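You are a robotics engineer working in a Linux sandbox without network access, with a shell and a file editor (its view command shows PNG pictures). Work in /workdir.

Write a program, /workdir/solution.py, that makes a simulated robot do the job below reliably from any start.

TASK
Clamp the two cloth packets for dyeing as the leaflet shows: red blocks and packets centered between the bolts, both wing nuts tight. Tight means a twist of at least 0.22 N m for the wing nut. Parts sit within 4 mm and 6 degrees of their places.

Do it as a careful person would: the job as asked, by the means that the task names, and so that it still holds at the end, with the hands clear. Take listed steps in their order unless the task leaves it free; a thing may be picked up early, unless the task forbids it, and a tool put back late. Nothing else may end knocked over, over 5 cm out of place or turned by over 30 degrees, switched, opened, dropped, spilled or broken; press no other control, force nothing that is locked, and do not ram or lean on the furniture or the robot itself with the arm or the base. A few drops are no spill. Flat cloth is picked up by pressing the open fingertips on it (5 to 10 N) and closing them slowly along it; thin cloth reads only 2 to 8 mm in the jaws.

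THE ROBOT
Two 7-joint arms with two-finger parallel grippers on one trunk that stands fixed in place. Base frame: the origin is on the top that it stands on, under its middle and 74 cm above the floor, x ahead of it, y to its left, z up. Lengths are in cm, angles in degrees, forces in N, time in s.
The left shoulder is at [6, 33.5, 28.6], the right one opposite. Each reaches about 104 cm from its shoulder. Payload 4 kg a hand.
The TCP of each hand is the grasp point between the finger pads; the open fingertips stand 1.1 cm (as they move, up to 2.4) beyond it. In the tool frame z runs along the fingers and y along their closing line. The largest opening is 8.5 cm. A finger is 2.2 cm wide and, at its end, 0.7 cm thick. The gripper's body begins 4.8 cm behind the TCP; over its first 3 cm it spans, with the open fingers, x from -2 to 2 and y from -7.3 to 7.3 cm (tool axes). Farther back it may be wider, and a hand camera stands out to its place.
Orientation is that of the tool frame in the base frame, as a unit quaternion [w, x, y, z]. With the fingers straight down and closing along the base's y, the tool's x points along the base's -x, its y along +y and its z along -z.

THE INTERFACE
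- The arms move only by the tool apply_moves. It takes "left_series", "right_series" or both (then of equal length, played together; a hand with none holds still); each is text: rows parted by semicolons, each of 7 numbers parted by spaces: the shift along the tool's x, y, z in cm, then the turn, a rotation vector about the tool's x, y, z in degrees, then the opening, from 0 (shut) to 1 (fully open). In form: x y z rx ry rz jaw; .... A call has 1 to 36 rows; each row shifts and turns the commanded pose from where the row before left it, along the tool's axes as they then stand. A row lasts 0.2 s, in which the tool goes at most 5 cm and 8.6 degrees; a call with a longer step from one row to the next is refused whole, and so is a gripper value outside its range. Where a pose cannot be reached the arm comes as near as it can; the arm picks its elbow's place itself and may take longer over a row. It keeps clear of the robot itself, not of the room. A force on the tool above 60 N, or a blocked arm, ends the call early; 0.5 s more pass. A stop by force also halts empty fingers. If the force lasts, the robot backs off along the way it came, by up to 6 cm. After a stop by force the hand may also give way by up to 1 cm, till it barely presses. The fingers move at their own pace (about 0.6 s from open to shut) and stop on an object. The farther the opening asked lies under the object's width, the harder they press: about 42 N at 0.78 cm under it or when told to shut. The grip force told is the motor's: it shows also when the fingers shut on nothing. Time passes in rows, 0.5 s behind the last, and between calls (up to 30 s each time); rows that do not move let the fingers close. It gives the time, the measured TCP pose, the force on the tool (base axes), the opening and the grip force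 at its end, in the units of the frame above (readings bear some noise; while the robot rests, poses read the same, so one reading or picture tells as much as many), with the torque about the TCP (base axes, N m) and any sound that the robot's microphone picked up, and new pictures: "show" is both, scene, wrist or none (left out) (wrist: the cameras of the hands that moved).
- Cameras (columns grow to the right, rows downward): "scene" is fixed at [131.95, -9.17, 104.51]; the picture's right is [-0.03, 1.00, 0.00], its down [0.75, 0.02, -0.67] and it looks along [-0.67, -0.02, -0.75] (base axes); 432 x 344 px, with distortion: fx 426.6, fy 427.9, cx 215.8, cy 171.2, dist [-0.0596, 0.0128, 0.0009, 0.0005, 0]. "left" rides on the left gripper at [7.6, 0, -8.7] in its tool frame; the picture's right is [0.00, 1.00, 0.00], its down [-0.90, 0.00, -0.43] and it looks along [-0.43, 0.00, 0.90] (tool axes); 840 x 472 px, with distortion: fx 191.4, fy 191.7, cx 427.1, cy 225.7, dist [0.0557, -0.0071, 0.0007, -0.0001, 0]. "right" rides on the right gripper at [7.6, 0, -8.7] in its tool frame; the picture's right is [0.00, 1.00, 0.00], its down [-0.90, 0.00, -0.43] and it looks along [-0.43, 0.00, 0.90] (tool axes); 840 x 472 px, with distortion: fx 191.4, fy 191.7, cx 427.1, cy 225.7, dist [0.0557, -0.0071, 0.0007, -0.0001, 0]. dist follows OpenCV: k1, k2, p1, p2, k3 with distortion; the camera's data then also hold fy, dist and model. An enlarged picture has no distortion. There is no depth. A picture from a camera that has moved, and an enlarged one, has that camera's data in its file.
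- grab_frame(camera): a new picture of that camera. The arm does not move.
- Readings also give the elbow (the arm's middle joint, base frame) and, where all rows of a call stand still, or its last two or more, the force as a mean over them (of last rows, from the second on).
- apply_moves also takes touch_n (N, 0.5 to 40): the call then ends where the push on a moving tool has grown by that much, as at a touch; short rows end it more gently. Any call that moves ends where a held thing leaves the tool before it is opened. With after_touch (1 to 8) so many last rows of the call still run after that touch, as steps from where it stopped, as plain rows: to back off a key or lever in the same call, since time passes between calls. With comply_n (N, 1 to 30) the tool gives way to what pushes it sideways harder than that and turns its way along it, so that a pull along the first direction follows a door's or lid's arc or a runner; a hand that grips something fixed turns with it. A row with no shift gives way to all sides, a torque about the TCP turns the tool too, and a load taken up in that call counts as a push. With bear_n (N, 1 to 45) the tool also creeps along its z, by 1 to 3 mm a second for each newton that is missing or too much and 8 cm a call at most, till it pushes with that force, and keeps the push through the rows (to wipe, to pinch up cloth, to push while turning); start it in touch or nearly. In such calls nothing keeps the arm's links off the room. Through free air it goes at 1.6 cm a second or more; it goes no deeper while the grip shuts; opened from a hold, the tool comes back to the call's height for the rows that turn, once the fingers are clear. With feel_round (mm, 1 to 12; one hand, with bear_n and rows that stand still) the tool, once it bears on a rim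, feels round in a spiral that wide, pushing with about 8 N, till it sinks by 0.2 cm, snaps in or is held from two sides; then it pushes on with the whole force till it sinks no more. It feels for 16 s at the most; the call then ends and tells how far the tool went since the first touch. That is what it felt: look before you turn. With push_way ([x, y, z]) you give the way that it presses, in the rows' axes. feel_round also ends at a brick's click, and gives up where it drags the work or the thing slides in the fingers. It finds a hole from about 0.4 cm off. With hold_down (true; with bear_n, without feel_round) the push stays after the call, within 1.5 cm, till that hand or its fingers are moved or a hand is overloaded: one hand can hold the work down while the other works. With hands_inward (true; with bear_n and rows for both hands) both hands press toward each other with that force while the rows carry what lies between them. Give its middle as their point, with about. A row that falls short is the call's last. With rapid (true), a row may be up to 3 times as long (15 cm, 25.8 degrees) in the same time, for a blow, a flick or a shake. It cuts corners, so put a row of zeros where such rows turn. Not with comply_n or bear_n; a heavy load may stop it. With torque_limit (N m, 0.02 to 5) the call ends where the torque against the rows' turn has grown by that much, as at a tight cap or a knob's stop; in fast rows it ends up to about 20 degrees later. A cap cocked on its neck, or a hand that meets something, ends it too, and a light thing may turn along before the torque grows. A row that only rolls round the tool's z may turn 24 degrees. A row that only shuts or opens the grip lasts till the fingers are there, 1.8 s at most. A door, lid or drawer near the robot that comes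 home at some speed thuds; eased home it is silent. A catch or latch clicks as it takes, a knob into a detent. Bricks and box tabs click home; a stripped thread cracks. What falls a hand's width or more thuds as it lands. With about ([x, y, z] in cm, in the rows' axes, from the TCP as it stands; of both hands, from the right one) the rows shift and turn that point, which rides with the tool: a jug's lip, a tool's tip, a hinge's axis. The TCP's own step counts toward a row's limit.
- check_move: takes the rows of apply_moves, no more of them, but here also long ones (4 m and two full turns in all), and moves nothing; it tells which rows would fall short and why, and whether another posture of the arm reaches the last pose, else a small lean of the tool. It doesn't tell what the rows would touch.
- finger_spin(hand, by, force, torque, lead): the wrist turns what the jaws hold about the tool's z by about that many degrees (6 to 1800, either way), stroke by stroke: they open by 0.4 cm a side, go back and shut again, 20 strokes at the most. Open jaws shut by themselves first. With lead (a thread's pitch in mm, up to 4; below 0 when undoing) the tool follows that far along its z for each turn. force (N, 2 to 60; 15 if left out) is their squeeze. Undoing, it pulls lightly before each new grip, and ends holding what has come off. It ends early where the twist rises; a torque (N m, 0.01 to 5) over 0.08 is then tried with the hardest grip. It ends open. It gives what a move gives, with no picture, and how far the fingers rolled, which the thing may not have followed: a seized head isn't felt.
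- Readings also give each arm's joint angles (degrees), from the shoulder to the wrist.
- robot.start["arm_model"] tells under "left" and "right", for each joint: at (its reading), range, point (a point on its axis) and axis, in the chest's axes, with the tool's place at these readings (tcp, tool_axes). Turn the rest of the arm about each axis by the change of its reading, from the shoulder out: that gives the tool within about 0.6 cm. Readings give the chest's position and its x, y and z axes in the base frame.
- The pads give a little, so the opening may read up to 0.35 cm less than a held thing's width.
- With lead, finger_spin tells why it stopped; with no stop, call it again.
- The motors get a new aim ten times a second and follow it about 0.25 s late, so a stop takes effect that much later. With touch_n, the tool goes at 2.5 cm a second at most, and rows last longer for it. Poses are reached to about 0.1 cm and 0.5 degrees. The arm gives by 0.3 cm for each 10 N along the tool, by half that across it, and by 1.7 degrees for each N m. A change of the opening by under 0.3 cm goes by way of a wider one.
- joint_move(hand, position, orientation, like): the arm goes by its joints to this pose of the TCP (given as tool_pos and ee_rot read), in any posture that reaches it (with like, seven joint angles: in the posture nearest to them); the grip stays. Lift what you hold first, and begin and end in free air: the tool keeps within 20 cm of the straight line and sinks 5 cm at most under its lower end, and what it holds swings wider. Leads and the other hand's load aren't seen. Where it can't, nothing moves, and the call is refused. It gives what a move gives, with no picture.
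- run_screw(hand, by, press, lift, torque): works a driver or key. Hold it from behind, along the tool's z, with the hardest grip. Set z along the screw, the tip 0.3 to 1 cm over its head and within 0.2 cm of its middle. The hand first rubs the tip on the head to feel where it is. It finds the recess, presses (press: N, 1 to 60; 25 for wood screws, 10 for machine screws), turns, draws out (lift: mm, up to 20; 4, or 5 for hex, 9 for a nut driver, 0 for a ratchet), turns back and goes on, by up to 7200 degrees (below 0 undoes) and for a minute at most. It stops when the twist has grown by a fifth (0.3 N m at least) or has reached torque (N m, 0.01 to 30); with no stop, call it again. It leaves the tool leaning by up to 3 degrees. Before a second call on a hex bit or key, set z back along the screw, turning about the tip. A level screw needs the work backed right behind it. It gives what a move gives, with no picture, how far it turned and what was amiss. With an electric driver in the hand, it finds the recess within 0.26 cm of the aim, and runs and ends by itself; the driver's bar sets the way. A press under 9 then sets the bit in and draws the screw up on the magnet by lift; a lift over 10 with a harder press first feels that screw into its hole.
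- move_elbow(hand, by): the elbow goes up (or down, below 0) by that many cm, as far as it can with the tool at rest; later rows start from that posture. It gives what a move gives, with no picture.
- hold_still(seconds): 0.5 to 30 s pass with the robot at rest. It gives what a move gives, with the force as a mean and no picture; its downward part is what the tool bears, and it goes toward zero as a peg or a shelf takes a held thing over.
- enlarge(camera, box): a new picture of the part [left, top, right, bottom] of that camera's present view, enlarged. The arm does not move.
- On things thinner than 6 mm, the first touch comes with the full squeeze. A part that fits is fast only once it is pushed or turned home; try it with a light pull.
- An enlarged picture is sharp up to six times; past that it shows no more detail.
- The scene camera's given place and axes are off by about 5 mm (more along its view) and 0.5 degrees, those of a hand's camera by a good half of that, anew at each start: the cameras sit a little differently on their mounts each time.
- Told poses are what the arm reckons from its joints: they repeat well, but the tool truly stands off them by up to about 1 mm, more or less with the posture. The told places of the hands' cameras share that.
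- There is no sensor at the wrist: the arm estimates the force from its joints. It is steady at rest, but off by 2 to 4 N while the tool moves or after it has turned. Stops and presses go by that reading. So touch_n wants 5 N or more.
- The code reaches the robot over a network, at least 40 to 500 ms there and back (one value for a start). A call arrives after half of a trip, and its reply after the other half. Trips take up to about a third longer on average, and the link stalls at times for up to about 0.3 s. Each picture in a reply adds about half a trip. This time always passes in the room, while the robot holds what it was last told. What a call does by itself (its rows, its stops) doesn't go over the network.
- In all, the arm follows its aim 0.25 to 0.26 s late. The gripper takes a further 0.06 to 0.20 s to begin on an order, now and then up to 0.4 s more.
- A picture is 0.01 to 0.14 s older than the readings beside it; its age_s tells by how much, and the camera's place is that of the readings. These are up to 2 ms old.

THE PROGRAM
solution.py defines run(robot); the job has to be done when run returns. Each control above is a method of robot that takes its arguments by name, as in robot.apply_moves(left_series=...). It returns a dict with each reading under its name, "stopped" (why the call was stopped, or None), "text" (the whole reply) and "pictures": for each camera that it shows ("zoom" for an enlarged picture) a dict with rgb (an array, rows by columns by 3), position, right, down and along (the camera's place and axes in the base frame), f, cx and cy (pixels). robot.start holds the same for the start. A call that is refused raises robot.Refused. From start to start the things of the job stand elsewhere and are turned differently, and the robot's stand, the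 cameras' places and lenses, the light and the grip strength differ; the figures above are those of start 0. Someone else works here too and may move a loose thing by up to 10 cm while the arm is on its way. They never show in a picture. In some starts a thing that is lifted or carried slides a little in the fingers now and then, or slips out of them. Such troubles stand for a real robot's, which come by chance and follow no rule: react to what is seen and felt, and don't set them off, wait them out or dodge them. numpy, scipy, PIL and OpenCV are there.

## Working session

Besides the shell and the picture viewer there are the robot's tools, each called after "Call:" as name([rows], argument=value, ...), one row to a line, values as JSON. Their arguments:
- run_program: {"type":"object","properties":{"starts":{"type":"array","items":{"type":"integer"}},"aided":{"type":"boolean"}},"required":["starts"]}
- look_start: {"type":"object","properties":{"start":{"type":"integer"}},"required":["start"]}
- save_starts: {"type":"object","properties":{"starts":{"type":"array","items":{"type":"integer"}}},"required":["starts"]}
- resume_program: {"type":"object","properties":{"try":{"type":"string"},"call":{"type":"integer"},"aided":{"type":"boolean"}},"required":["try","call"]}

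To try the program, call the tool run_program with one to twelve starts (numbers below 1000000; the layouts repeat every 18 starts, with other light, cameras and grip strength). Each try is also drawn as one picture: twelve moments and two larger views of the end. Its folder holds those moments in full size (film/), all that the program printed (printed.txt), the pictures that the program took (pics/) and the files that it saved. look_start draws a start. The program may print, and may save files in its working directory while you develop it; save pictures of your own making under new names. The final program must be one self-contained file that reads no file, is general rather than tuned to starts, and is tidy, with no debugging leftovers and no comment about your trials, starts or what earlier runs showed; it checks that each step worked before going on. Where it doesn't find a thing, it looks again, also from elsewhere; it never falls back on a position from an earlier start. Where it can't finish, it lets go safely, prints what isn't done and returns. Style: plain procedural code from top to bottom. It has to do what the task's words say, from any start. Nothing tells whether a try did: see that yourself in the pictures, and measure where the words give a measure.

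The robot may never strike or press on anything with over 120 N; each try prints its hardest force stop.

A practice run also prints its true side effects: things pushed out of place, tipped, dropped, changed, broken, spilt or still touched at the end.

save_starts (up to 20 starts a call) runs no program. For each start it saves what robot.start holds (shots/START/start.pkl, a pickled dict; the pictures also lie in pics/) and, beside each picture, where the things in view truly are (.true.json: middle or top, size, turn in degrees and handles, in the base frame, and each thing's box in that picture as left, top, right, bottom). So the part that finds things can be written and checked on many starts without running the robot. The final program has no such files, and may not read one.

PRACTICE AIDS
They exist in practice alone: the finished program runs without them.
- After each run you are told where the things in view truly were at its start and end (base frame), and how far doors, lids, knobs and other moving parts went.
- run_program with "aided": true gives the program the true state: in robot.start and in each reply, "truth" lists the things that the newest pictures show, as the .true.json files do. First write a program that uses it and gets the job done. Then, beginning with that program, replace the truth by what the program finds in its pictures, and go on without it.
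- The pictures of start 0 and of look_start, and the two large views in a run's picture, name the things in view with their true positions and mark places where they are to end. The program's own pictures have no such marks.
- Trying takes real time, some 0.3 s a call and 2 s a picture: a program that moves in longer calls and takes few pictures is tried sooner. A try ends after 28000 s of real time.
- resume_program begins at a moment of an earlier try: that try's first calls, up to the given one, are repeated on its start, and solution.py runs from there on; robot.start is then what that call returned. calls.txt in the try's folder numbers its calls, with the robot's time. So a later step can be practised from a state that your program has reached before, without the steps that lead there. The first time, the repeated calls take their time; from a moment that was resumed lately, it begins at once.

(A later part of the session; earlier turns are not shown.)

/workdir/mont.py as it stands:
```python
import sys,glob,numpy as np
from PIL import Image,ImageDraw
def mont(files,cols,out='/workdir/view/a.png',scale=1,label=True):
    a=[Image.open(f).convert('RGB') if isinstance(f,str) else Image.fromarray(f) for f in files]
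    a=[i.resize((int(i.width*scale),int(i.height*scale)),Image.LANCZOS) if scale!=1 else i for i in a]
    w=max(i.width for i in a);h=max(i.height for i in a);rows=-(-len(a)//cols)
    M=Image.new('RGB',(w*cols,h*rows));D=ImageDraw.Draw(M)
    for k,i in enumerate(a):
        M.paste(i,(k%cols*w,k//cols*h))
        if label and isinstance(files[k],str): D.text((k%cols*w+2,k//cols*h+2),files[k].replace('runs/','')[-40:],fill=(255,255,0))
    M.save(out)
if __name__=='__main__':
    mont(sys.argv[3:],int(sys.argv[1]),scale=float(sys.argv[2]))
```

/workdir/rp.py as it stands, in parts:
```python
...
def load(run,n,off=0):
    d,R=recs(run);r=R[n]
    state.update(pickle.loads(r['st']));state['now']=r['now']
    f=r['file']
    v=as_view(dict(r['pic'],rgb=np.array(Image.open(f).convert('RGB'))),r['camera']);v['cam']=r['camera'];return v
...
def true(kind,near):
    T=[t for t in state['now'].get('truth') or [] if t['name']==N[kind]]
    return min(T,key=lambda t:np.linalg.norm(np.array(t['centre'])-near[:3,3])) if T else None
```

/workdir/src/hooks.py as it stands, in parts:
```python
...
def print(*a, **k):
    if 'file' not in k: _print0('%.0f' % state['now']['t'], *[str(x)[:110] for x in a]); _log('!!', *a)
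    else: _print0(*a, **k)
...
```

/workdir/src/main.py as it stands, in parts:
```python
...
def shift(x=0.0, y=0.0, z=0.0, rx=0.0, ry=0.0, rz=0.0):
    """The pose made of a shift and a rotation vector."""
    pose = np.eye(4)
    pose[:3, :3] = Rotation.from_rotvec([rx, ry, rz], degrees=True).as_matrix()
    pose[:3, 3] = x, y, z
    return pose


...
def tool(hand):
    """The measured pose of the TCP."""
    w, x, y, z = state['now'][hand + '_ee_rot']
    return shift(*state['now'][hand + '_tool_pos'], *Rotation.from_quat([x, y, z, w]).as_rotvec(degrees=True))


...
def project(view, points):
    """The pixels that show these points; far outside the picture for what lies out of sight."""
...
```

```bash
cd /workdir; grep -v 'spot' runs/025_start372/log.txt | awk '$1>250 && $1<270' | sed 's/ J .*//' | cut -c1-175; echo; grep -v 'spot\|fit' runs/025_start371/log.txt | awk '$1>462 && $1<480' | sed 's/ J .*//' | cut -c1-175;  grep -o 'ng nut([^)]*)' runs/025_start374/log.txt | tail -3
```

```text
 251.0    #136 l 2  D[69.76 8.36 3.66|h-45.3 t0.1] w 2.41 F [0.3, 0.0, 2.2] Tz -0.02
 251.0         truth washer(69.7 8.2 2.0 y45.0 t3)
 252.2    #137 l 3 {'touch_n': 10} D[69.72 8.39 4.58|h-45.3 t0.1] w 2.41 F [-0.9, 0.0, -1.0] Tz -0.15
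 252.2         truth washer(69.7 8.2 2.9 y45.0 t3)
 253.3    #138 l 2  D[69.75 8.38 6.77|h-45.3 t0.0] w 2.41 F [0.3, 1.0, -2.1] Tz -0.08
 253.3         truth washer(69.7 8.2 5.1 y45.0 t3)
 253.3 pick (left washer [69.73 8.32 1.90|h0.0 t0.0] view132) -> D[0.01 0.00 1.76|h0.0 t0.0]  c0.2
 253.3 == place (left washer 10.70 -1)
 258.3    #139 l 22  D[38.53 -0.02 14.64|h-45.7 t0.1] w 2.41 F [0.1, 0.2, -1.5] Tz -0.03
 258.3         truth washer(38.5 -0.1 13.0 y45.0 t3)
 258.3       circle view140 1.2 [38.54 -0.03 13.08|h-45.7 t0.1]
 258.3 measure_held (view140 washer [38.54 -0.03 12.88|h-45.7 t0.1]) -> [38.54 -0.03 12.88|h-45.7 t0.1] cmd [-0. -0.  0.  0. -0.  0.] TRUE [38.5, -0.1, 13.0] y45.0 t3 z12.8 c0
 258.3       circle view140 0.31 [41.46 -3.10 11.80|h44.7 t0.0]
 258.3 fix_bolt (view140 -1) -> True [47.14 2.53 1.10|h44.7 t0.0] TRUE [47.0, 2.5, 6.4] y45.0 t0 z1.1 c0.0
 260.4    #141 l 5  D[41.41 -3.06 14.03|h-45.7 t0.1] w 2.41 F [1.0, 0.3, 0.3] Tz 0.08
 260.4         truth washer(41.3 -3.2 12.4 y45.0 t3)
 261.3    #142 l 1  D[41.48 -3.05 14.18|h-46.2 t0.1] w 2.41 F [-0.5, -0.4, 0.0] Tz -0.01
 261.3         truth washer(41.5 -3.2 12.5 y44.0 t3)
 262.1    #143 l 1  D[41.40 -3.08 14.13|h-45.6 t0.0] w 2.41 F [1.8, 1.6, -0.6] Tz 0.08
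 262.1         truth washer(41.3 -3.2 12.5 y45.0 t3)
 263.0    #144 l 1  D[41.49 -3.06 14.14|h-46.2 t0.0] w 2.41 F [2.3, -0.8, 0.5] Tz 0.03
 263.0         truth washer(41.4 -3.2 12.5 y44.0 t3)
 263.8    #145 l 1  D[41.39 -3.12 14.12|h-45.6 t0.1] w 2.41 F [2.2, 1.4, -0.4] Tz 0.0
 263.8         truth washer(41.4 -3.2 12.5 y45.0 t3)
 264.7    #146 l 1  D[41.53 -3.09 14.14|h-45.6 t0.0] w 2.41 F [2.2, 1.0, -1.5] Tz -0.03
 264.7         truth washer(41.5 -3.2 12.5 y45.0 t3)
 268.0    #147 l 29 {'touch_n': 6} D[41.50 -3.09 13.47|h-45.6 t0.0] w 2.41 F [-2.4, -0.7, 2.4] Tz 0.17
 268.0         truth washer(41.4 -3.2 11.8 y45.0 t3)
 268.0 !! Trying again: the washer does not go down to its place
 268.0 == let_go ()
 268.0 == set_down (left)
 269.0    #148 l 2  D[41.44 -3.09 17.98|h-45.5 t0.1] w 2.41 F [-2.5, -2.6, -0.5] Tz -0.05
 269.0         truth washer(41.4 -3.2 16.4 y45.0 t3)

 463.4    #225 l 15  D[58.38 27.99 7.10|h-92.3 t0.2] w 3.15 F [1.2, -1.7, -0.7] Tz -0.03
 463.4       circle view226 0.425 [58.49 27.98 2.20|h-70.0 t0.0]
 463.4 measure (view226 nut [58.49 28.04 1.10|h-70.0 t0.0]) -> [58.49 27.98 1.10|h-74.2 t0.0] TRUE [58.5, 28.0, 2.2] y110.0 t0 z1.1 c0.0
 464.7    #227 l 1  D[58.52 28.02 7.22|h-92.3 t0.2] w 3.15 F [1.9, -1.1, -2.9] Tz 0.0
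 467.2    #228 l 9 {'touch_n': 8} D[58.43 28.01 3.64|h-92.3 t0.0] w 3.15 F [0.2, 0.7, 1.3] Tz 0.06
 468.7    #229 l 2  D[58.45 28.03 3.67|h-92.8 t0.0] w 1.44 F [0.8, 0.7, 0.0] Tz 0.04
 470.1    #230 l 3 {'touch_n': 10} D[58.53 27.98 4.62|h-92.8 t0.2] w 1.44 F [-0.3, 0.6, 1.0] Tz -0.1
 470.1         truth ng nut(58.5 28.0 3.1 y110.0 t0)
 471.2    #231 l 2  D[58.45 28.02 7.49|h-92.8 t0.0] w 0.48 F [-0.9, -1.7, 2.3] Tz -0.22
 471.2         truth ng nut(57.5 28.4 2.5 y97.0 t14)
 471.2 pick (left nut [58.49 28.04 1.10|h-70.0 t0.0] view224) -> D[-0.01 0.00 2.57|h-22.5 t0.0]  c0.2
 471.2 == place (left nut 11.70 -1)
 472.3    #232 l 32  D[58.42 27.22 7.51|h-89.5 t0.2] w 0.0 F [-0.3, -0.8, 1.0] Tz -0.08
 472.3         truth ng nut(55.4 28.5 1.8 y76.0 t120)
 472.3 !! Trying again: a move was stopped: stopped in row 2 (left hand): the held thing left the tool; the commanded pose is now the measured one
 472.3 == let_go ()
 473.6    #233 l 2  D[58.45 27.39 7.47|h-89.4 t0.2] w 1.48 F [0.4, -0.2, 0.4] Tz 0.0
 475.6    #234 l 3  D[58.47 27.39 17.95|h-89.4 t0.2] w 1.48 F [-1.7, -0.9, 0.5] Tz -0.11
 475.6 let_go () -> None  c0.0
 478.5    #235 l 10  D[41.34 -1.99 17.90|h-45.3 t0.2] w 1.48 F [-1.4, 0.4, 0.2] Tz -0.11
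 478.5       circle view236 0.425 [46.15 -7.53 12.80|h90.0 t0.0]
 478.5 measure (view236 nut [46.74 -7.63 11.70|h90.0 t0.0]) -> None TRUE [46.8, 8.4, 12.0] y25.0 t0 z10.9 c0.0
ng nut(41.4 -2.7 12.8 y-78.0 t0)
ng nut(41.4 -2.7 12.8 y32.0 t0)
ng nut(39.9 8.7 1.9 y-3.0 t90)
```

```bash
cd /workdir && cat fin.py; python3 fin.py 025 | cut -c1-200; grep -h -A400 'install (block 3.30' runs/025_start365/log.txt | grep -v 'spot\|fit' | awk '/== place/{f=1} /^ *[0-9.]+ install/{f=0} f' | sed 's/ J .*//' | cut -c1-175 | head -48
```

```text
"""fin.py RUNPREFIX : last true offsets of the parts in the base's frame (aided runs)"""
import sys,re,glob,numpy as np
for d in sorted(glob.glob('/workdir/runs/'+sys.argv[1]+'*')):
    P={};first=None
    def rep(P):
        b=P['base'];a=np.radians(b[3]);u=np.array([np.cos(a),np.sin(a)]);v=np.array([-u[1],u[0]])
        o=[]
        for k in ('blk0','pk0','pk1','blk1','bar'):
            if k in P:
                e=np.array(P[k][:2])-b[:2];o.append('%s(%.1f %.1f%s)'%(k,e@u,e@v,'' if 'blk' in k else ' %.0f'%((P[k][3]-b[3]+90)%180-90)))
        return 'y%.0f '%b[3]+' '.join(o)
    for l in open(d+'/log.txt'):
        if '== tighten' in l and first is None: first=rep(P)
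        if 'truth' in l:
            for m in re.finditer(r'(p base| block|mp bar|packet)\((\S+) (\S+) (\S+) y(\S+) t(\S+)\)',l):
                x=[float(m[i]) for i in (2,3,4,5)];k={'p base':'base','mp bar':'bar'}.get(m[1])
                if m[1]==' block': k='blk0' if 3.7<x[2]<4.2 else 'blk1' if 8.1<x[2]<8.7 else None
                if m[1]=='packet': k='pk0' if 5.2<x[2]<5.6 else 'pk1' if 6.8<x[2]<7.2 else None
                if k:P[k]=x
    print(d[-12:],'before',first,'\n             after ',rep(P))
025_start360 before y44 blk0(0.1 -0.1) pk0(0.2 0.1 0) pk1(0.2 0.1 0) blk1(0.2 -0.1) bar(0.1 0.1 0) 
             after  y43 blk0(0.1 -0.1) pk0(0.1 0.0 0) pk1(0.1 0.0 0) blk1(0.1 0.0) bar(0.1 0.1 0)
025_start364 before y89 blk0(0.1 0.2) pk0(0.1 0.2 -1) pk1(0.2 0.1 0) blk1(0.2 0.2) bar(0.1 0.1 0) 
             after  y83 blk0(0.3 0.1) pk0(0.3 0.1 -2) pk1(0.3 -0.1 -1) blk1(1.8 -0.1) bar(-0.1 -0.1 0)
025_start365 before y134 blk0(-0.1 0.2) pk0(0.0 -0.1 0) pk1(-0.1 0.2 -1) blk1(0.0 0.0) bar(0.1 0.1 -1) 
             after  y129 blk0(0.4 0.0) pk0(1.0 0.1 3) pk1(0.7 0.2 3) blk1(1.6 -0.1) bar(0.1 0.0 0)
025_start367 before y89 blk0(0.1 -0.2) pk0(0.0 -0.1 1) pk1(0.2 0.0 0) blk1(0.3 0.1) bar(0.0 0.0 1) 
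             after  y83 blk0(-0.2 -0.9) pk0(0.4 0.1 5) pk1(0.5 0.2 5) blk1(1.5 0.2) bar(0.0 0.0 1)
025_start368 before y90 blk0(-0.1 -0.0) pk0(0.1 0.1 -1) pk1(0.1 0.1 -1) blk1(0.1 0.0) bar(-0.0 0.1 -1) 
             after  y84 blk0(-0.2 -0.6) pk0(0.0 0.0 -1) pk1(0.1 -0.1 -1) blk1(1.1 0.2) bar(0.1 0.1 -1)
025_start369 before y44 blk0(-0.1 0.1) pk0(-0.0 0.1 2) pk1(0.1 0.2 2) blk1(0.1 0.2) bar(0.1 0.2 0) 
             after  y42 blk0(-0.2 0.1) pk0(0.2 0.1 1) pk1(0.3 0.1 0) blk1(0.5 0.1) bar(0.1 0.1 0)
025_start370 before y89 blk0(0.1 -0.2) pk0(0.1 -0.1 0) pk1(0.3 -0.1 0) blk1(0.3 0.0) bar(0.1 -0.1 0) 
             after  y87 blk0(-0.2 -0.3) pk0(0.1 -0.2 -6) pk1(0.2 -0.3 -7) blk1(1.5 -0.3) bar(0.1 -0.1 -1)
025_start371 before None 
             after  y87 blk0(-0.1 -0.1) pk0(0.0 -0.3 0) pk1(0.0 -0.2 0) blk1(0.1 -0.2) bar(0.0 -0.2 0)
025_start372 before y43 blk0(0.1 0.2) pk0(0.1 0.1 0) pk1(0.1 0.1 0) blk1(0.1 0.1) bar(0.0 0.0 0) 
             after  y42 blk0(0.1 0.1) pk0(0.0 0.0 0) pk1(-0.1 0.1 0) blk1(-0.1 0.1) bar(-0.1 -0.0 0)
025_start374 before None 
             after  y44 blk0(0.1 0.1) pk0(0.0 0.0 1) pk1(0.1 0.1 1) blk1(0.0 0.0) bar(0.1 0.1 0)
025_start376 before y134 blk0(-0.1 -0.1) pk0(-0.1 -0.1 0) pk1(-0.1 -0.1 0) blk1(-0.1 0.1) bar(0.1 0.1 1) 
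             after  y131 blk0(-0.1 -0.0) pk0(0.0 0.0 2) pk1(-0.4 0.1 2) blk1(0.0 0.5) bar(-0.1 -0.2 0)
025_start377 before y44 blk0(0.1 0.1) pk0(0.1 0.1 -1) pk1(0.1 0.1 -1) blk1(0.2 0.1) bar(0.1 0.1 0) 
             after  y43 blk0(0.2 0.1) pk0(0.2 0.1 1) pk1(0.2 0.1 1) blk1(0.3 0.0) bar(0.1 0.0 0)
  95.3 == place (right block 3.30 0)
  99.7    #52 r 19  D[53.96 -16.59 7.58|h-44.9 t0.4] w 4.44 F [0.2, 2.0, -1.5] Tz -0.15
  99.7         truth  block(54.1 -16.6 5.9 y60.0 t0)
  99.7 measure_held (view53 block [54.00 -16.61 5.26|h-44.9 t0.4]) -> [53.98 -16.52 5.12|h-45.0 t1.5] cmd [-0.08  0.05 -0.14  0.   -1.19 -0.03] TRUE [54.1, -16.6, 5.9] y60.0 t
  99.7       circle view53 0.31 [59.67 -22.26 11.80|h134.8 t0.0]
  99.7 fix_bolt (view53 -1) -> True [54.03 -16.59 1.10|h134.8 t0.0] TRUE [54.1, -16.6, 6.4] y135.0 t0 z1.1 c0.0
 101.1    #54 r 3  D[54.04 -16.68 7.15|h-44.9 t0.4] w 4.44 F [-1.3, 1.5, -0.6] Tz -0.07
 101.1         truth  block(54.1 -16.7 5.5 y60.0 t0)
 104.8    #55 r 17 {'touch_n': 6} D[54.06 -16.66 5.63|h-44.9 t0.4] w 4.44 F [0.0, -0.5, 1.1] Tz -0.26
 104.8         truth  block(54.2 -16.7 4.0 y60.0 t0)
 106.0    #56 r 2  D[54.06 -16.66 5.62|h-44.9 t0.4] w 5.98 F [0.3, -0.6, 0.5] Tz -0.29
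 106.0 place (right block 3.30 0) -> None  c0.2
 110.0    #57 r 17  D[50.40 -20.12 17.98|h44.8 t0.3] w 5.98 F [2.4, -0.2, -1.6] Tz -0.1
 110.0       circle view58 0.31 [48.41 -10.92 11.80|h134.8 t0.0]
 110.0       circle view58 0.31 [59.68 -22.25 11.80|h134.8 t0.0]
 110.0 fix_base (view58) -> True [54.05 -16.59 1.10|h134.8 t0.0] TRUE [54.1, -16.6, 6.4] y135.0 t0 z1.1 c0.1
 110.0 measure (view58 block [54.05 -16.84 3.30|h0.0 t0.0]) -> [54.14 -16.65 3.30|h0.0 t0.0] TRUE [54.2, -16.7, 4.0] y60.0 t0 z3.3 c0.0
 110.0 find_on_clamp (right block 3.30 0) -> [54.14 -16.65 3.30|h0.0 t0.0]  c0.2
 123.0 == place (right white packet 4.60 0)
 127.2    #68 r 18  D[54.02 -16.61 8.77|h-45.2 t0.5] w 5.21 F [-0.8, -0.2, -1.4] Tz -0.06
 127.2         truth packet(54.1 -16.6 7.4 y-45.0 t1)
 127.2 measure_held (view69 white packet [54.03 -16.59 6.53|h-45.2 t0.5]) -> [54.04 -16.64 6.48|h-45.1 t1.2] cmd [ 0.05 -0.03 -0.05  0.    1.07  0.03] TRUE [54.1, -16.6, 7.4] 
 127.2       circle view69 0.31 [59.67 -22.27 11.80|h134.8 t0.0]
 127.2 fix_bolt (view69 -1) -> True [54.03 -16.60 1.10|h134.8 t0.0] TRUE [54.1, -16.6, 6.4] y135.0 t0 z1.1 c0.0
 128.6    #70 r 3  D[53.91 -16.59 8.22|h-45.0 t0.3] w 5.21 F [0.6, -0.1, 0.3] Tz -0.1
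 128.6         truth packet(54.0 -16.6 6.8 y-45.0 t1)
 129.3    #71 r 1  D[54.08 -16.54 8.30|h-45.0 t0.3] w 5.21 F [0.3, -0.2, 0.0] Tz -0.14
 129.3         truth packet(54.1 -16.6 6.9 y-45.0 t1)
 133.2    #72 r 17 {'touch_n': 6} D[54.10 -16.50 6.84|h-45.0 t0.3] w 5.21 F [-0.6, 0.0, 0.8] Tz 0.22
 133.2         truth packet(54.2 -16.5 5.4 y-45.0 t1)
 134.5    #73 r 2  D[54.09 -16.50 6.83|h-45.0 t0.3] w 6.54 F [-0.3, 0.1, -0.7] Tz 0.14
 134.5         truth packet(54.2 -16.5 5.4 y-45.0 t0)
 134.5 place (right white packet 4.60 0) -> None  c0.2
 138.5    #74 r 17  D[50.39 -20.15 17.97|h45.1 t0.2] w 6.54 F [-0.4, -0.1, -1.8] Tz -0.03
 138.5       circle view75 0.31 [48.42 -10.93 11.80|h134.8 t0.0]
 138.5       circle view75 0.31 [59.68 -22.25 11.80|h134.8 t0.0]
 138.5 fix_base (view75) -> True [54.05 -16.59 1.10|h134.9 t0.0] TRUE [54.1, -16.6, 6.4] y135.0 t0 z1.1 c0.1
 138.5 measure (view75 white packet [54.05 -16.59 4.60|h135.0 t0.0]) -> [54.11 -16.49 4.60|h134.7 t0.0] TRUE [54.2, -16.5, 5.4] y-45.0 t0 z4.6 c0.0
 138.5 find_on_clamp (right white packet 4.60 0) -> [54.11 -16.49 4.60|h134.7 t0.0]  c0.3
 152.4 == place (right yellow packet 6.20 0)
 156.8    #85 r 19  D[53.96 -16.61 10.42|h-45.2 t0.3] w 5.21 F [-0.5, -0.4, -3.2] Tz -0.18
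 156.8         truth packet(54.0 -16.6 9.0 y135.0 t0)
 156.8 measure_held (view86 yellow packet [53.96 -16.60 8.20|h-45.2 t0.3]) -> [53.98 -16.53 7.97|h-45.1 t0.3] cmd [-0.03  0.06 -0.23  0.   -0.1   0.05] TRUE [54.0, -16.6, 9.0]
 156.8       circle view86 0.31 [59.71 -22.23 11.80|h134.9 t0.0]
 156.8 fix_bolt (view86 -1) -> True [54.06 -16.56 1.10|h134.9 t0.0] TRUE [54.1, -16.6, 6.4] y135.0 t0 z1.1 c0.0
 158.2    #87 r 3  D[54.04 -16.72 10.09|h-45.2 t0.3] w 5.21 F [-1.4, -0.1, -2.8] Tz -0.08
 158.2         truth packet(54.1 -16.7 8.7 y135.0 t0)
 162.2    #88 r 17 {'touch_n': 6} D[54.00 -16.71 8.41|h-45.2 t0.3] w 5.21 F [-0.4, -0.7, 2.2] Tz 0.19
```

```bash
cd /workdir && for r in 371 374; do grep 'measure (view[0-9]* nut\|!!' runs/025_start$r/log.txt | awk '$1>440' | cut -c1-165 | head -14; done
```

```text
 449.3 measure (view217 nut [46.59 8.28 11.06|h90.0 t0.0]) -> [46.74 8.37 11.06|h25.1 t0.0] TRUE [46.8, 8.4, 12.0] y25.0 t0 z10.9 c0.0
 459.1 measure (view224 nut [58.53 28.04 1.10|h0.0 t0.0]) -> [58.49 28.04 1.10|h-70.0 t0.0] TRUE [58.5, 28.0, 2.2] y110.0 t0 z1.1 c0.0
 463.4 measure (view226 nut [58.49 28.04 1.10|h-70.0 t0.0]) -> [58.49 27.98 1.10|h-74.2 t0.0] TRUE [58.5, 28.0, 2.2] y110.0 t0 z1.1 c0.0
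 472.3 !! Trying again: a move was stopped: stopped in row 2 (left hand): the held thing left the tool; the commanded pose is now the measured one
 478.5 measure (view236 nut [46.74 -7.63 11.70|h90.0 t0.0]) -> None TRUE [46.8, 8.4, 12.0] y25.0 t0 z10.9 c0.0
 487.2 measure (view243 nut [46.04 -7.59 11.70|h87.6 t0.0]) -> None TRUE [46.8, 8.4, 12.0] y25.0 t0 z10.9 c0.0
 493.9 measure (view248 nut [55.73 28.54 1.10|h0.0 t0.0]) -> [55.39 28.49 1.10|h75.5 t0.0] TRUE [55.4, 28.5, 1.8] y76.0 t120 z0.6 c0.0
 498.0 measure (view250 nut [55.39 28.49 1.10|h75.5 t0.0]) -> None TRUE [55.4, 28.5, 1.8] y76.0 t120 z0.6 c0.0
 498.0 !! Trying again: the nut is no longer where it was
 504.2 measure (view254 nut [55.73 28.54 1.10|h0.0 t0.0]) -> [55.38 28.49 1.10|h76.4 t0.0] TRUE [55.4, 28.5, 1.8] y76.0 t120 z0.6 c0.0
 507.8 measure (view256 nut [55.38 28.49 1.10|h76.4 t0.0]) -> [55.52 28.80 1.10|h78.9 t0.0] TRUE [55.4, 28.5, 1.8] y76.0 t120 z0.6 c0.0
 531.6 measure (view269 nut [41.25 25.51 1.10|h0.0 t0.0]) -> None TRUE [40.5, 24.7, 1.9] y46.0 t90 z0.5 c0.0
 531.6 measure (view269 nut [39.55 24.01 1.10|h0.0 t0.0]) -> None TRUE [40.5, 24.7, 1.9] y46.0 t90 z0.5 c0.1
 534.5 measure (view272 nut [39.73 24.04 1.10|h0.0 t0.0]) -> None TRUE [40.5, 24.7, 1.9] y46.0 t90 z0.5 c0.1
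 442.0 !! Trying again: the bolt is no longer where it was
 457.6 measure (view245 nut [41.47 -3.03 11.70|h44.9 t0.0]) -> None TRUE [34.1, -11.4, 2.2] y102.0 t0 z1.1 c0.0
 464.0 measure (view252 nut [34.14 -11.38 1.10|h0.0 t0.0]) -> [34.16 -11.37 1.10|h-78.2 t0.0] TRUE [34.1, -11.4, 2.2] y102.0 t0 z1.1 c0.0
 467.1 measure (view254 nut [34.16 -11.37 1.10|h-78.2 t0.0]) -> [34.08 -11.42 1.10|h-82.8 t0.0] TRUE [34.1, -11.4, 2.2] y102.0 t0 z1.1 c0.0
 502.3 measure (view271 nut [41.42 -2.68 11.70|h44.6 t0.0]) -> None TRUE [39.9, 8.7, 1.9] y-3.0 t90 z0.5 c0.0
 509.1 measure (view279 nut [41.06 8.71 1.10|h0.0 t0.0]) -> None TRUE [39.9, 8.7, 1.9] y-3.0 t90 z0.5 c0.0
 509.1 measure (view279 nut [38.76 8.91 1.10|h0.0 t0.0]) -> None TRUE [39.9, 8.7, 1.9] y-3.0 t90 z0.5 c0.1
 510.7 measure (view281 nut [38.76 9.01 1.10|h0.0 t0.0]) -> None TRUE [39.9, 8.7, 1.9] y-3.0 t90 z0.5 c0.0
 510.7 measure (view281 nut [40.96 8.71 1.10|h0.0 t0.0]) -> None TRUE [39.9, 8.7, 1.9] y-3.0 t90 z0.5 c0.0
 514.8 measure (view284 nut [84.46 7.41 0.00|h0.0 t0.0]) -> [84.92 8.31 0.00|h44.2 t0.0] TRUE [52.8, 8.2, 12.0] y-132.0 t0 z11.0 c0.0
 518.4 measure (view286 nut [84.92 8.31 0.00|h44.2 t0.0]) -> [85.19 8.28 0.00|h44.8 t0.0] TRUE [52.8, 8.2, 12.0] y-132.0 t0 z11.0 c0.0
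 523.5 !! Trying again: the fingers met something beside the nut
 528.6 measure (view294 nut [86.06 9.21 0.00|h0.0 t0.0]) -> None TRUE [52.8, 8.2, 12.0] y-132.0 t0 z11.0 c0.0
 528.6 measure (view294 nut [87.86 10.91 0.00|h0.0 t0.0]) -> None TRUE [52.8, 8.2, 12.0] y-132.0 t0 z11.0 c0.0
```

```bash
cd /workdir && cat > t.py <<'E'
from rp import *
ims=[]
for run,n in (('025_start371',248),('025_start371',250),('025_start371',269),('025_start374',279),('025_start374',252),('025_start374',284)):
    v=load(run,n); t=true('nut',tool(v['cam'])@shift(7,0,10)); 
    x,y=project(v,np.array(t['centre'])).astype(int); x=np.clip(x,150,690);y=np.clip(y,150,322)
    ims.append(cv2.resize(np.uint8(v['rgb'])[y-150:y+150,x-150:x+150],None,fx=1.3,fy=1.3)); print(t)
mont.mont(ims,3)
E
python3 t.py; grep -v 'spot\|fit' runs/025_start371/log.txt | awk '$1>505 && $1<530' | sed 's/ J .*//' | cut -c1-175 | grep -v circle
```

```text
{'name': 'wing nut', 'centre': [55.4, 28.5, 1.8], 'size': [4.0, 1.6, 2.1], 'yaw': 76.0, 'tilt': 120, 'foot_top_z': [0.6, 3.0]}
{'name': 'wing nut', 'centre': [55.4, 28.5, 1.8], 'size': [4.0, 1.6, 2.1], 'yaw': 76.0, 'tilt': 120, 'foot_top_z': [0.6, 3.0]}
{'name': 'wing nut', 'centre': [40.5, 24.7, 1.9], 'size': [4.0, 1.6, 2.1], 'yaw': 46.0, 'tilt': 90, 'foot_top_z': [0.5, 3.2]}
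{'name': 'wing nut', 'centre': [39.9, 8.7, 1.9], 'size': [4.0, 1.6, 2.1], 'yaw': -3.0, 'tilt': 90, 'foot_top_z': [0.5, 3.2]}
{'name': 'wing nut', 'centre': [34.1, -11.4, 2.2], 'size': [4.0, 1.6, 2.1], 'yaw': 102.0, 'tilt': 0, 'foot_top_z': [1.1, 3.2]}
{'name': 'wing nut', 'centre': [52.8, 8.2, 12.0], 'size': [4.0, 1.6, 2.1], 'yaw': -132.0, 'tilt': 0, 'foot_top_z': [11.0, 13.1]}
 507.8    #255 l 12  D[55.42 28.69 7.20|h53.9 t0.1] w 3.18 F [-2.3, -0.2, 2.4] Tz 0.02
 507.8 measure (view256 nut [55.38 28.49 1.10|h76.4 t0.0]) -> [55.52 28.80 1.10|h78.9 t0.0] TRUE [55.4, 28.5, 1.8] y76.0 t120 z0.6 c0.0
 509.1    #257 l 1  D[55.43 28.54 7.20|h53.9 t0.2] w 3.18 F [-1.6, -0.4, 3.3] Tz 0.05
 512.4    #258 l 9 {'touch_n': 8} D[55.36 28.51 3.78|h53.9 t0.1] w 3.18 F [-1.8, 0.4, -2.2] Tz 0.04
 513.9    #259 l 2  D[55.41 28.55 3.85|h53.9 t0.1] w 1.89 F [-1.2, 1.5, 0.4] Tz 0.0
 513.9         truth ng nut(54.9 28.4 2.0 y47.0 t140)
 515.4    #260 l 3 {'touch_n': 10} D[55.38 28.49 4.66|h53.8 t0.2] w 1.89 F [1.2, 0.4, 0.4] Tz -0.14
 515.4         truth ng nut(54.9 28.4 2.8 y47.0 t140)
 516.5    #261 l 2  D[55.37 28.50 7.59|h53.8 t0.2] w 1.89 F [1.5, -0.9, -0.5] Tz -0.22
 516.5         truth ng nut(54.9 28.4 5.8 y47.0 t140)
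 516.5 pick (left nut [55.38 28.49 1.10|h76.4 t0.0] view254) -> D[-0.07 0.00 2.75|h-22.5 t0.0]  c0.2
 516.5 == set_down (left)
 518.2    #262 l 4  D[55.40 28.50 18.06|h53.9 t0.2] w 1.89 F [0.9, -1.9, -2.0] Tz -0.02
 518.2         truth ng nut(54.9 28.4 16.2 y47.0 t140)
 521.3    #264 l 10  D[40.39 25.20 6.81|h53.9 t0.3] w 1.89 F [0.8, 0.1, 1.0] Tz -0.06
 521.3         truth ng nut(39.9 25.1 5.0 y47.0 t140)
 525.9    #265 l 19 {'touch_n': 6} D[40.36 25.21 3.82|h53.9 t0.3] w 1.85 F [0.6, -0.1, -1.9] Tz -0.02
 525.9         truth ng nut(39.8 25.1 2.0 y47.0 t137)
 527.2    #266 l 2  D[40.38 25.18 3.82|h53.7 t0.2] w 3.48 F [0.5, 0.2, -1.4] Tz -0.01
 527.2         truth ng nut(40.5 24.7 1.9 y46.0 t90)
 528.7    #267 l 4  D[40.40 25.21 18.04|h53.9 t0.4] w 3.51 F [0.4, 1.1, -0.5] Tz -0.04
 528.7 set_down (left) -> [40.35 24.91 1.10|h76.4 t0.0]  c0.1
```

View /workdir/view/a.png

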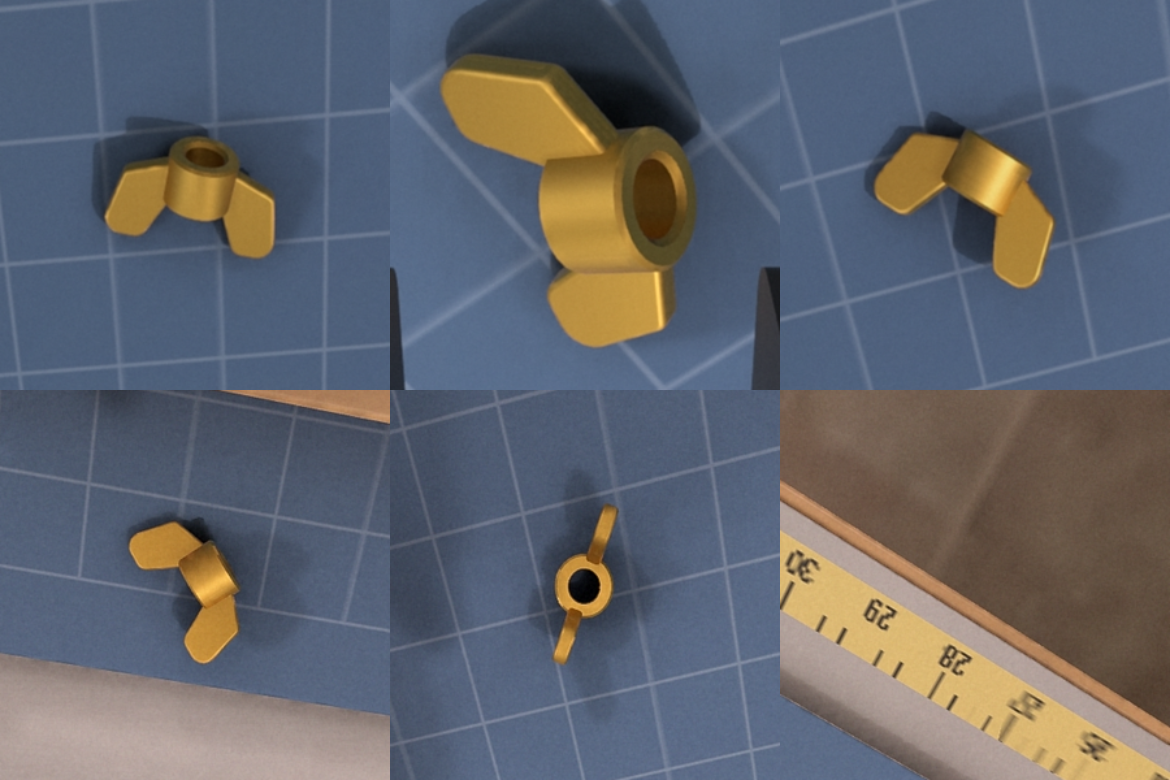

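```bash
cd /workdir && for f in runs/0*/log.txt; do awk -v f=$f '/ pick \(/{t=$1; k=$4 " " $5} /== place/{k=$5} /!!/{ if ($0 ~ /left the tool|shifted|askew|come free|close well/) {s=$0; sub(/.*again: /,"",s); print substr(f,6,14), $1, "dt", $1-t, k, substr(s,1,70)}}' $f; done | cut -c1-130; grep -h 'measure_held' runs/0[12]*/log.txt | awk '{s=$0; sub(/.*cmd \[/,"",s); split(s,a," "); if (a[1]*a[1]+a[3]*a[3]>0.16) print $1,$4,$5,substr(s,1,45)}'
```

```text
016_start11/lo 53.9 dt 3.6 block a move was stopped: stopped in row 15 (right hand): the held thing lef
017_start0/log 185.6 dt 46.6 block a move was stopped: stopped in row 3 (right hand): the held thing left
017_start0/log 263.6 dt 58.3 bar the fingers did not close well on the washer
017_start0/log 278.1 dt 72.8 bar the fingers did not close well on the washer
017_start0/log 292.5 dt 87.2 bar the fingers did not close well on the washer
017_start0/log 304.0 dt 98.7 bar the fingers did not close well on the washer
017_start0/log 318.3 dt 113 bar the fingers did not close well on the washer
017_start0/log 337.1 dt 131.8 bar the fingers did not close well on the washer
017_start0/log 350.5 dt 145.2 bar the fingers did not close well on the washer
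017_start0/log 366.9 dt 161.6 bar the fingers did not close well on the washer
017_start0/log 378.8 dt 173.5 bar the fingers did not close well on the washer
017_start0/log 395.4 dt 190.1 bar the fingers did not close well on the washer
017_start0/log 407.8 dt 202.5 bar the fingers did not close well on the washer
017_start4/log 300.4 dt 59.6 bar the fingers did not close well on the washer
017_start4/log 355.6 dt 31 washer the fingers did not close well on the washer
017_start4/log 369.1 dt 44.5 washer the fingers did not close well on the washer
017_start4/log 382.9 dt 58.3 washer the fingers did not close well on the washer
017_start4/log 396.7 dt 72.1 washer the fingers did not close well on the washer
017_start4/log 412.3 dt 87.7 washer the fingers did not close well on the washer
017_start4/log 425.9 dt 101.3 washer the fingers did not close well on the washer
017_start4/log 440.1 dt 115.5 washer the fingers did not close well on the washer
017_start4/log 460.1 dt 135.5 washer the fingers did not close well on the washer
017_start4/log 473.6 dt 149 washer the fingers did not close well on the washer
017_start5/log 443.0 dt 45.7 nut the fingers did not close well on a nut
017_start9/log 266.4 dt 31.2 washer the fingers did not close well on the washer
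017_start9/log 279.5 dt 44.3 washer the fingers did not close well on the washer
017_start9/log 295.5 dt 60.3 washer the fingers did not close well on the washer
017_start9/log 310.0 dt 74.8 washer the fingers did not close well on the washer
017_start9/log 322.9 dt 87.7 washer the fingers did not close well on the washer
017_start9/log 335.7 dt 100.5 washer the fingers did not close well on the washer
017_start9/log 348.5 dt 113.3 washer the fingers did not close well on the washer
017_start9/log 361.2 dt 126 washer the fingers did not close well on the washer
017_start9/log 374.0 dt 138.8 washer the fingers did not close well on the washer
017_start9/log 387.1 dt 151.9 washer the fingers did not close well on the washer
017_start9/log 401.3 dt 166.1 washer the fingers did not close well on the washer
021_start2/log 628.0 dt 152.5 nut the fingers did not close well on a nut
021_start6/log 637.6 dt 190.2 nut  637.6 !! Gave up: the fingers did not close well on a nut. Not done: 
025_start368/l 872.0 dt 423.5 nut the fingers did not close well on a nut
025_start368/l 928.9 dt 480.4 nut the fingers did not close well on a nut
025_start369/l 308.2 dt 5 nut the nut has shifted in the fingers
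025_start370/l 188.2 dt 2.4 bar a move was stopped: stopped in row 9 (right hand): the held thing left
025_start371/l 472.3 dt 1.1 nut a move was stopped: stopped in row 2 (left hand): the held thing left 
76.2 block D[-0.04   76.2 measure_held (right block D[-0.04 0.00
111.4 white packet  111.4 measure_held (right white packet D[0.0
145.0 yellow packet  145.0 measure_held (right yellow packet D[0.
174.3 yellow packet  174.3 measure_held (right yellow packet D[-0
204.4 yellow packet  204.4 measure_held (right yellow packet D[0.
234.0 yellow packet  234.0 measure_held (right yellow packet D[0.
58.6 block [43.36   58.6 measure_held (view28 block [43.36 -1.0
87.5 white packet   87.5 measure_held (view43 white packet [43.
116.2 yellow packet  116.2 measure_held (view58 yellow packet [43
143.7 block [43.39  143.7 measure_held (view73 block [43.39 -1.0
208.5 bar [46.17  208.5 measure_held (view111 bar [46.17 -3.84
64.9 block [51.38   64.9 measure_held (view28 block [51.38 -4.9
96.8 white packet   96.8 measure_held (view43 white packet [51.
128.8 yellow packet  128.8 measure_held (view58 yellow packet [51
158.9 block [51.36  158.9 measure_held (view73 block [51.36 -5.0
244.1 bar [55.44  244.1 measure_held (view116 bar [55.44 -4.93
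329.4 washer [48.09  329.4 measure_held (view157 washer [48.09 5.
62.0 block [54.01   62.0 measure_held (view30 block [54.01 -16.
88.7 white packet   88.7 measure_held (view45 white packet [54.
116.1 yellow packet  116.1 measure_held (view60 yellow packet [54
162.1 block [54.05  162.1 measure_held (view88 block [54.05 -16.
191.2 bar [56.91  191.2 measure_held (view105 bar [56.91 -13.6
223.4 washer [44.80  223.4 measure_held (view125 washer [44.80 -1
250.9 washer [55.79  250.9 measure_held (view145 washer [55.79 -2
278.7 nut [52.55  278.7 measure_held (view165 nut [52.55 -12.3
404.1 nut [62.88  404.1 measure_held (view215 nut [62.88 -24.5
64.8 block [47.13   64.8 measure_held (view30 block [47.13 2.40
96.9 white packet   96.9 measure_held (view47 white packet [47.
127.5 yellow packet  127.5 measure_held (view62 yellow packet [47
158.2 block [47.15  158.2 measure_held (view79 block [47.15 2.31
202.3 bar [49.81  202.3 measure_held (view98 bar [49.81 -0.28 
239.3 washer [49.54  239.3 measure_held (view120 washer [49.54 9.
91.7 white packet  0.    0.05 -0.69  0.   -0.14 -0.21] TRUE [47
271.4 washer [38.49 -0.64  0.    0.    0.    0.    0.  ] TRUE [38
261.8 washer [48.15 -0.64 -0.01 -0.   -0.    0.   -0.  ] TRUE [48
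308.2 nut [53.29  308.2 measure_held (view172 nut [53.29 3.85 
```

```bash
cd /workdir && ls -d runs/01[5-9]* runs/02* | tr '\n' ' '; echo; grep -v 'spot\|fit\|circle' runs/025_start369/log.txt | awk '$1>299 && $1<325' | sed 's/ J .*//' | cut -c1-150 | head -24; for x in "016_start11 53.9" "017_start0 185.6" "025_start370 188.2"; do set -- $x; echo == $1;  grep 'truth\|#' runs/$1/log.txt | awk -v t=$2 '$1>t-4 && $1<t+3.5' | sed 's/ F .*//' | cut -c1-130; done
```

```text
runs/016_start11 runs/017_start0 runs/017_start4 runs/017_start5 runs/017_start9 runs/018_start0 runs/019_start0 runs/020_start0 runs/021_start1 runs/021_start2 runs/021_start3 runs/021_start6 runs/022_start3 runs/023_start3 runs/024_start3 runs/025_start360 runs/025_start364 runs/025_start365 runs/025_start367 runs/025_start368 runs/025_start369 runs/025_start370 runs/025_start371 runs/025_start372 runs/025_start374 runs/025_start376 runs/025_start377 
 299.6    #167 l 9 {'touch_n': 8} D[68.95 17.69 3.68|h3.9 t0.1] w 3.11 F [-2.8, -0.7, 2.1] Tz -0.06
 301.0    #168 l 2  D[68.97 17.69 3.71|h3.9 t0.1] w 1.44 F [-2.4, -0.3, 1.9] Tz -0.08
 301.0         truth ng nut(69.0 17.7 2.2 y-154.0 t1)
 302.2    #169 l 3 {'touch_n': 10} D[68.95 17.74 4.70|h3.9 t0.1] w 1.44 F [2.2, -0.4, -1.1] Tz -0.03
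 302.2         truth ng nut(68.9 17.7 3.1 y-154.0 t1)
 303.2    #170 l 2  D[68.94 17.76 7.49|h3.9 t0.1] w 1.44 F [2.2, 0.1, -2.2] Tz 0.01
 303.2         truth ng nut(68.9 17.7 5.9 y-154.0 t1)
 303.2 pick (left nut [68.98 17.76 1.10|h26.4 t0.0] view163) -> D[0.02 0.00 2.61|h-22.5 t0.0]  c0.2
 303.2 == place (left nut 11.70 1)
 308.2    #171 l 22  D[53.28 3.84 15.63|h96.3 t0.4] w 1.44 F [1.1, -0.6, -1.8] Tz -0.19
 308.2         truth ng nut(53.3 3.8 14.6 y-61.0 t0)
 308.2 measure_held (view172 nut [53.29 3.85 13.02|h118.8 t0.4]) -> None cm TRUE [53.3, 3.8, 14.6] y-61.0 t0 z13.5 c0.2
 308.2 !! Trying again: the nut has shifted in the fingers
 308.2 == let_go ()
 308.2 == set_down (left)
 309.5    #173 l 1  D[53.29 3.83 18.05|h96.3 t0.3] w 1.44 F [0.9, -0.9, -2.2] Tz -0.12
 309.5         truth ng nut(53.3 3.8 16.9 y-61.0 t0)
 309.5         truth ng nut(53.3 3.8 17.0 y-61.0 t0)
 312.0    #175 l 8  D[60.56 -0.13 6.72|h96.3 t0.4] w 1.44 F [0.2, 1.1, 0.3] Tz -0.17
 312.0         truth ng nut(60.6 -0.2 5.8 y-61.0 t0)
 316.4    #176 l 19 {'touch_n': 6} D[60.55 -0.15 3.53|h96.3 t0.4] w 1.44 F [-0.3, 0.9, 4.8] Tz 0.07
 316.4         truth ng nut(60.6 -0.2 2.6 y-61.0 t0)
 318.3    #177 l 2  D[60.54 -0.15 3.53|h96.3 t0.4] w 3.53 F [1.6, -1.6, -0.8] Tz 0.08
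 318.3         truth ng nut(60.6 -0.2 2.2 y-61.0 t0)
== 016_start11
  50.3    #25 r 3  D[58.36 -18.91 6.97|h15.1 t0.2] w 4.44
  50.3         truth  block(58.4 -18.9 5.3 y90.0 t0)
  53.9    #26 r 15  D[41.36 0.08 18.02|h0.1 t0.4] w 0.0
  53.9         truth  block(32.1 10.6 2.4 y-56.0 t111)
  55.1    #27 r 2  D[41.36 0.08 18.01|h0.2 t0.4] w 1.48
  55.1         truth  block(30.1 7.8 0.7 y-70.0 t180)
  55.9    #28 r 1  D[41.36 0.08 18.01|h0.2 t0.4] w 1.48
  57.0    #29 r 3  D[41.36 0.08 18.01|h0.2 t0.4] w 1.48
== 017_start0
 182.2    #95 r 9 {'touch_n': 8} D[55.30 -4.19 3.37|h49.2 t0.2] w 5.96
 183.6    #96 r 2  D[55.33 -4.17 3.44|h49.2 t0.2] w 4.0
 183.6         truth mp bar(55.4 -4.1 1.9 y49.0 t0)
 185.6    #97 r 3  D[55.36 -4.15 7.25|h49.2 t0.3] w 0.0
 185.6         truth mp bar(55.4 -4.3 1.9 y50.0 t0)
 187.1    #98 r 2  D[55.36 -4.15 7.25|h49.2 t0.3] w 1.48
 188.4    #99 r 3  D[55.29 -4.20 18.04|h49.2 t0.3] w 1.48
== 025_start370
 184.8    #99 r 3 {'touch_n': 10} D[71.17 -6.53 4.40|h85.4 t0.0] w 4.01
 184.8         truth mp bar(71.2 -6.5 2.9 y-95.0 t0)
 185.8    #100 r 2  D[71.09 -6.56 7.24|h85.4 t0.2] w 4.01
 185.8         truth mp bar(71.1 -6.5 5.8 y-94.0 t0)
 188.2    #101 r 14  D[61.93 -5.06 14.24|h90.0 t0.3] w 0.0
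 188.2         truth mp bar(63.1 -5.0 1.9 y-91.0 t0)
 189.5    #102 r 2  D[61.94 -5.07 14.15|h90.0 t0.3] w 1.49
 190.3    #103 r 1  D[61.87 -5.06 17.94|h90.0 t0.3] w 1.49
```

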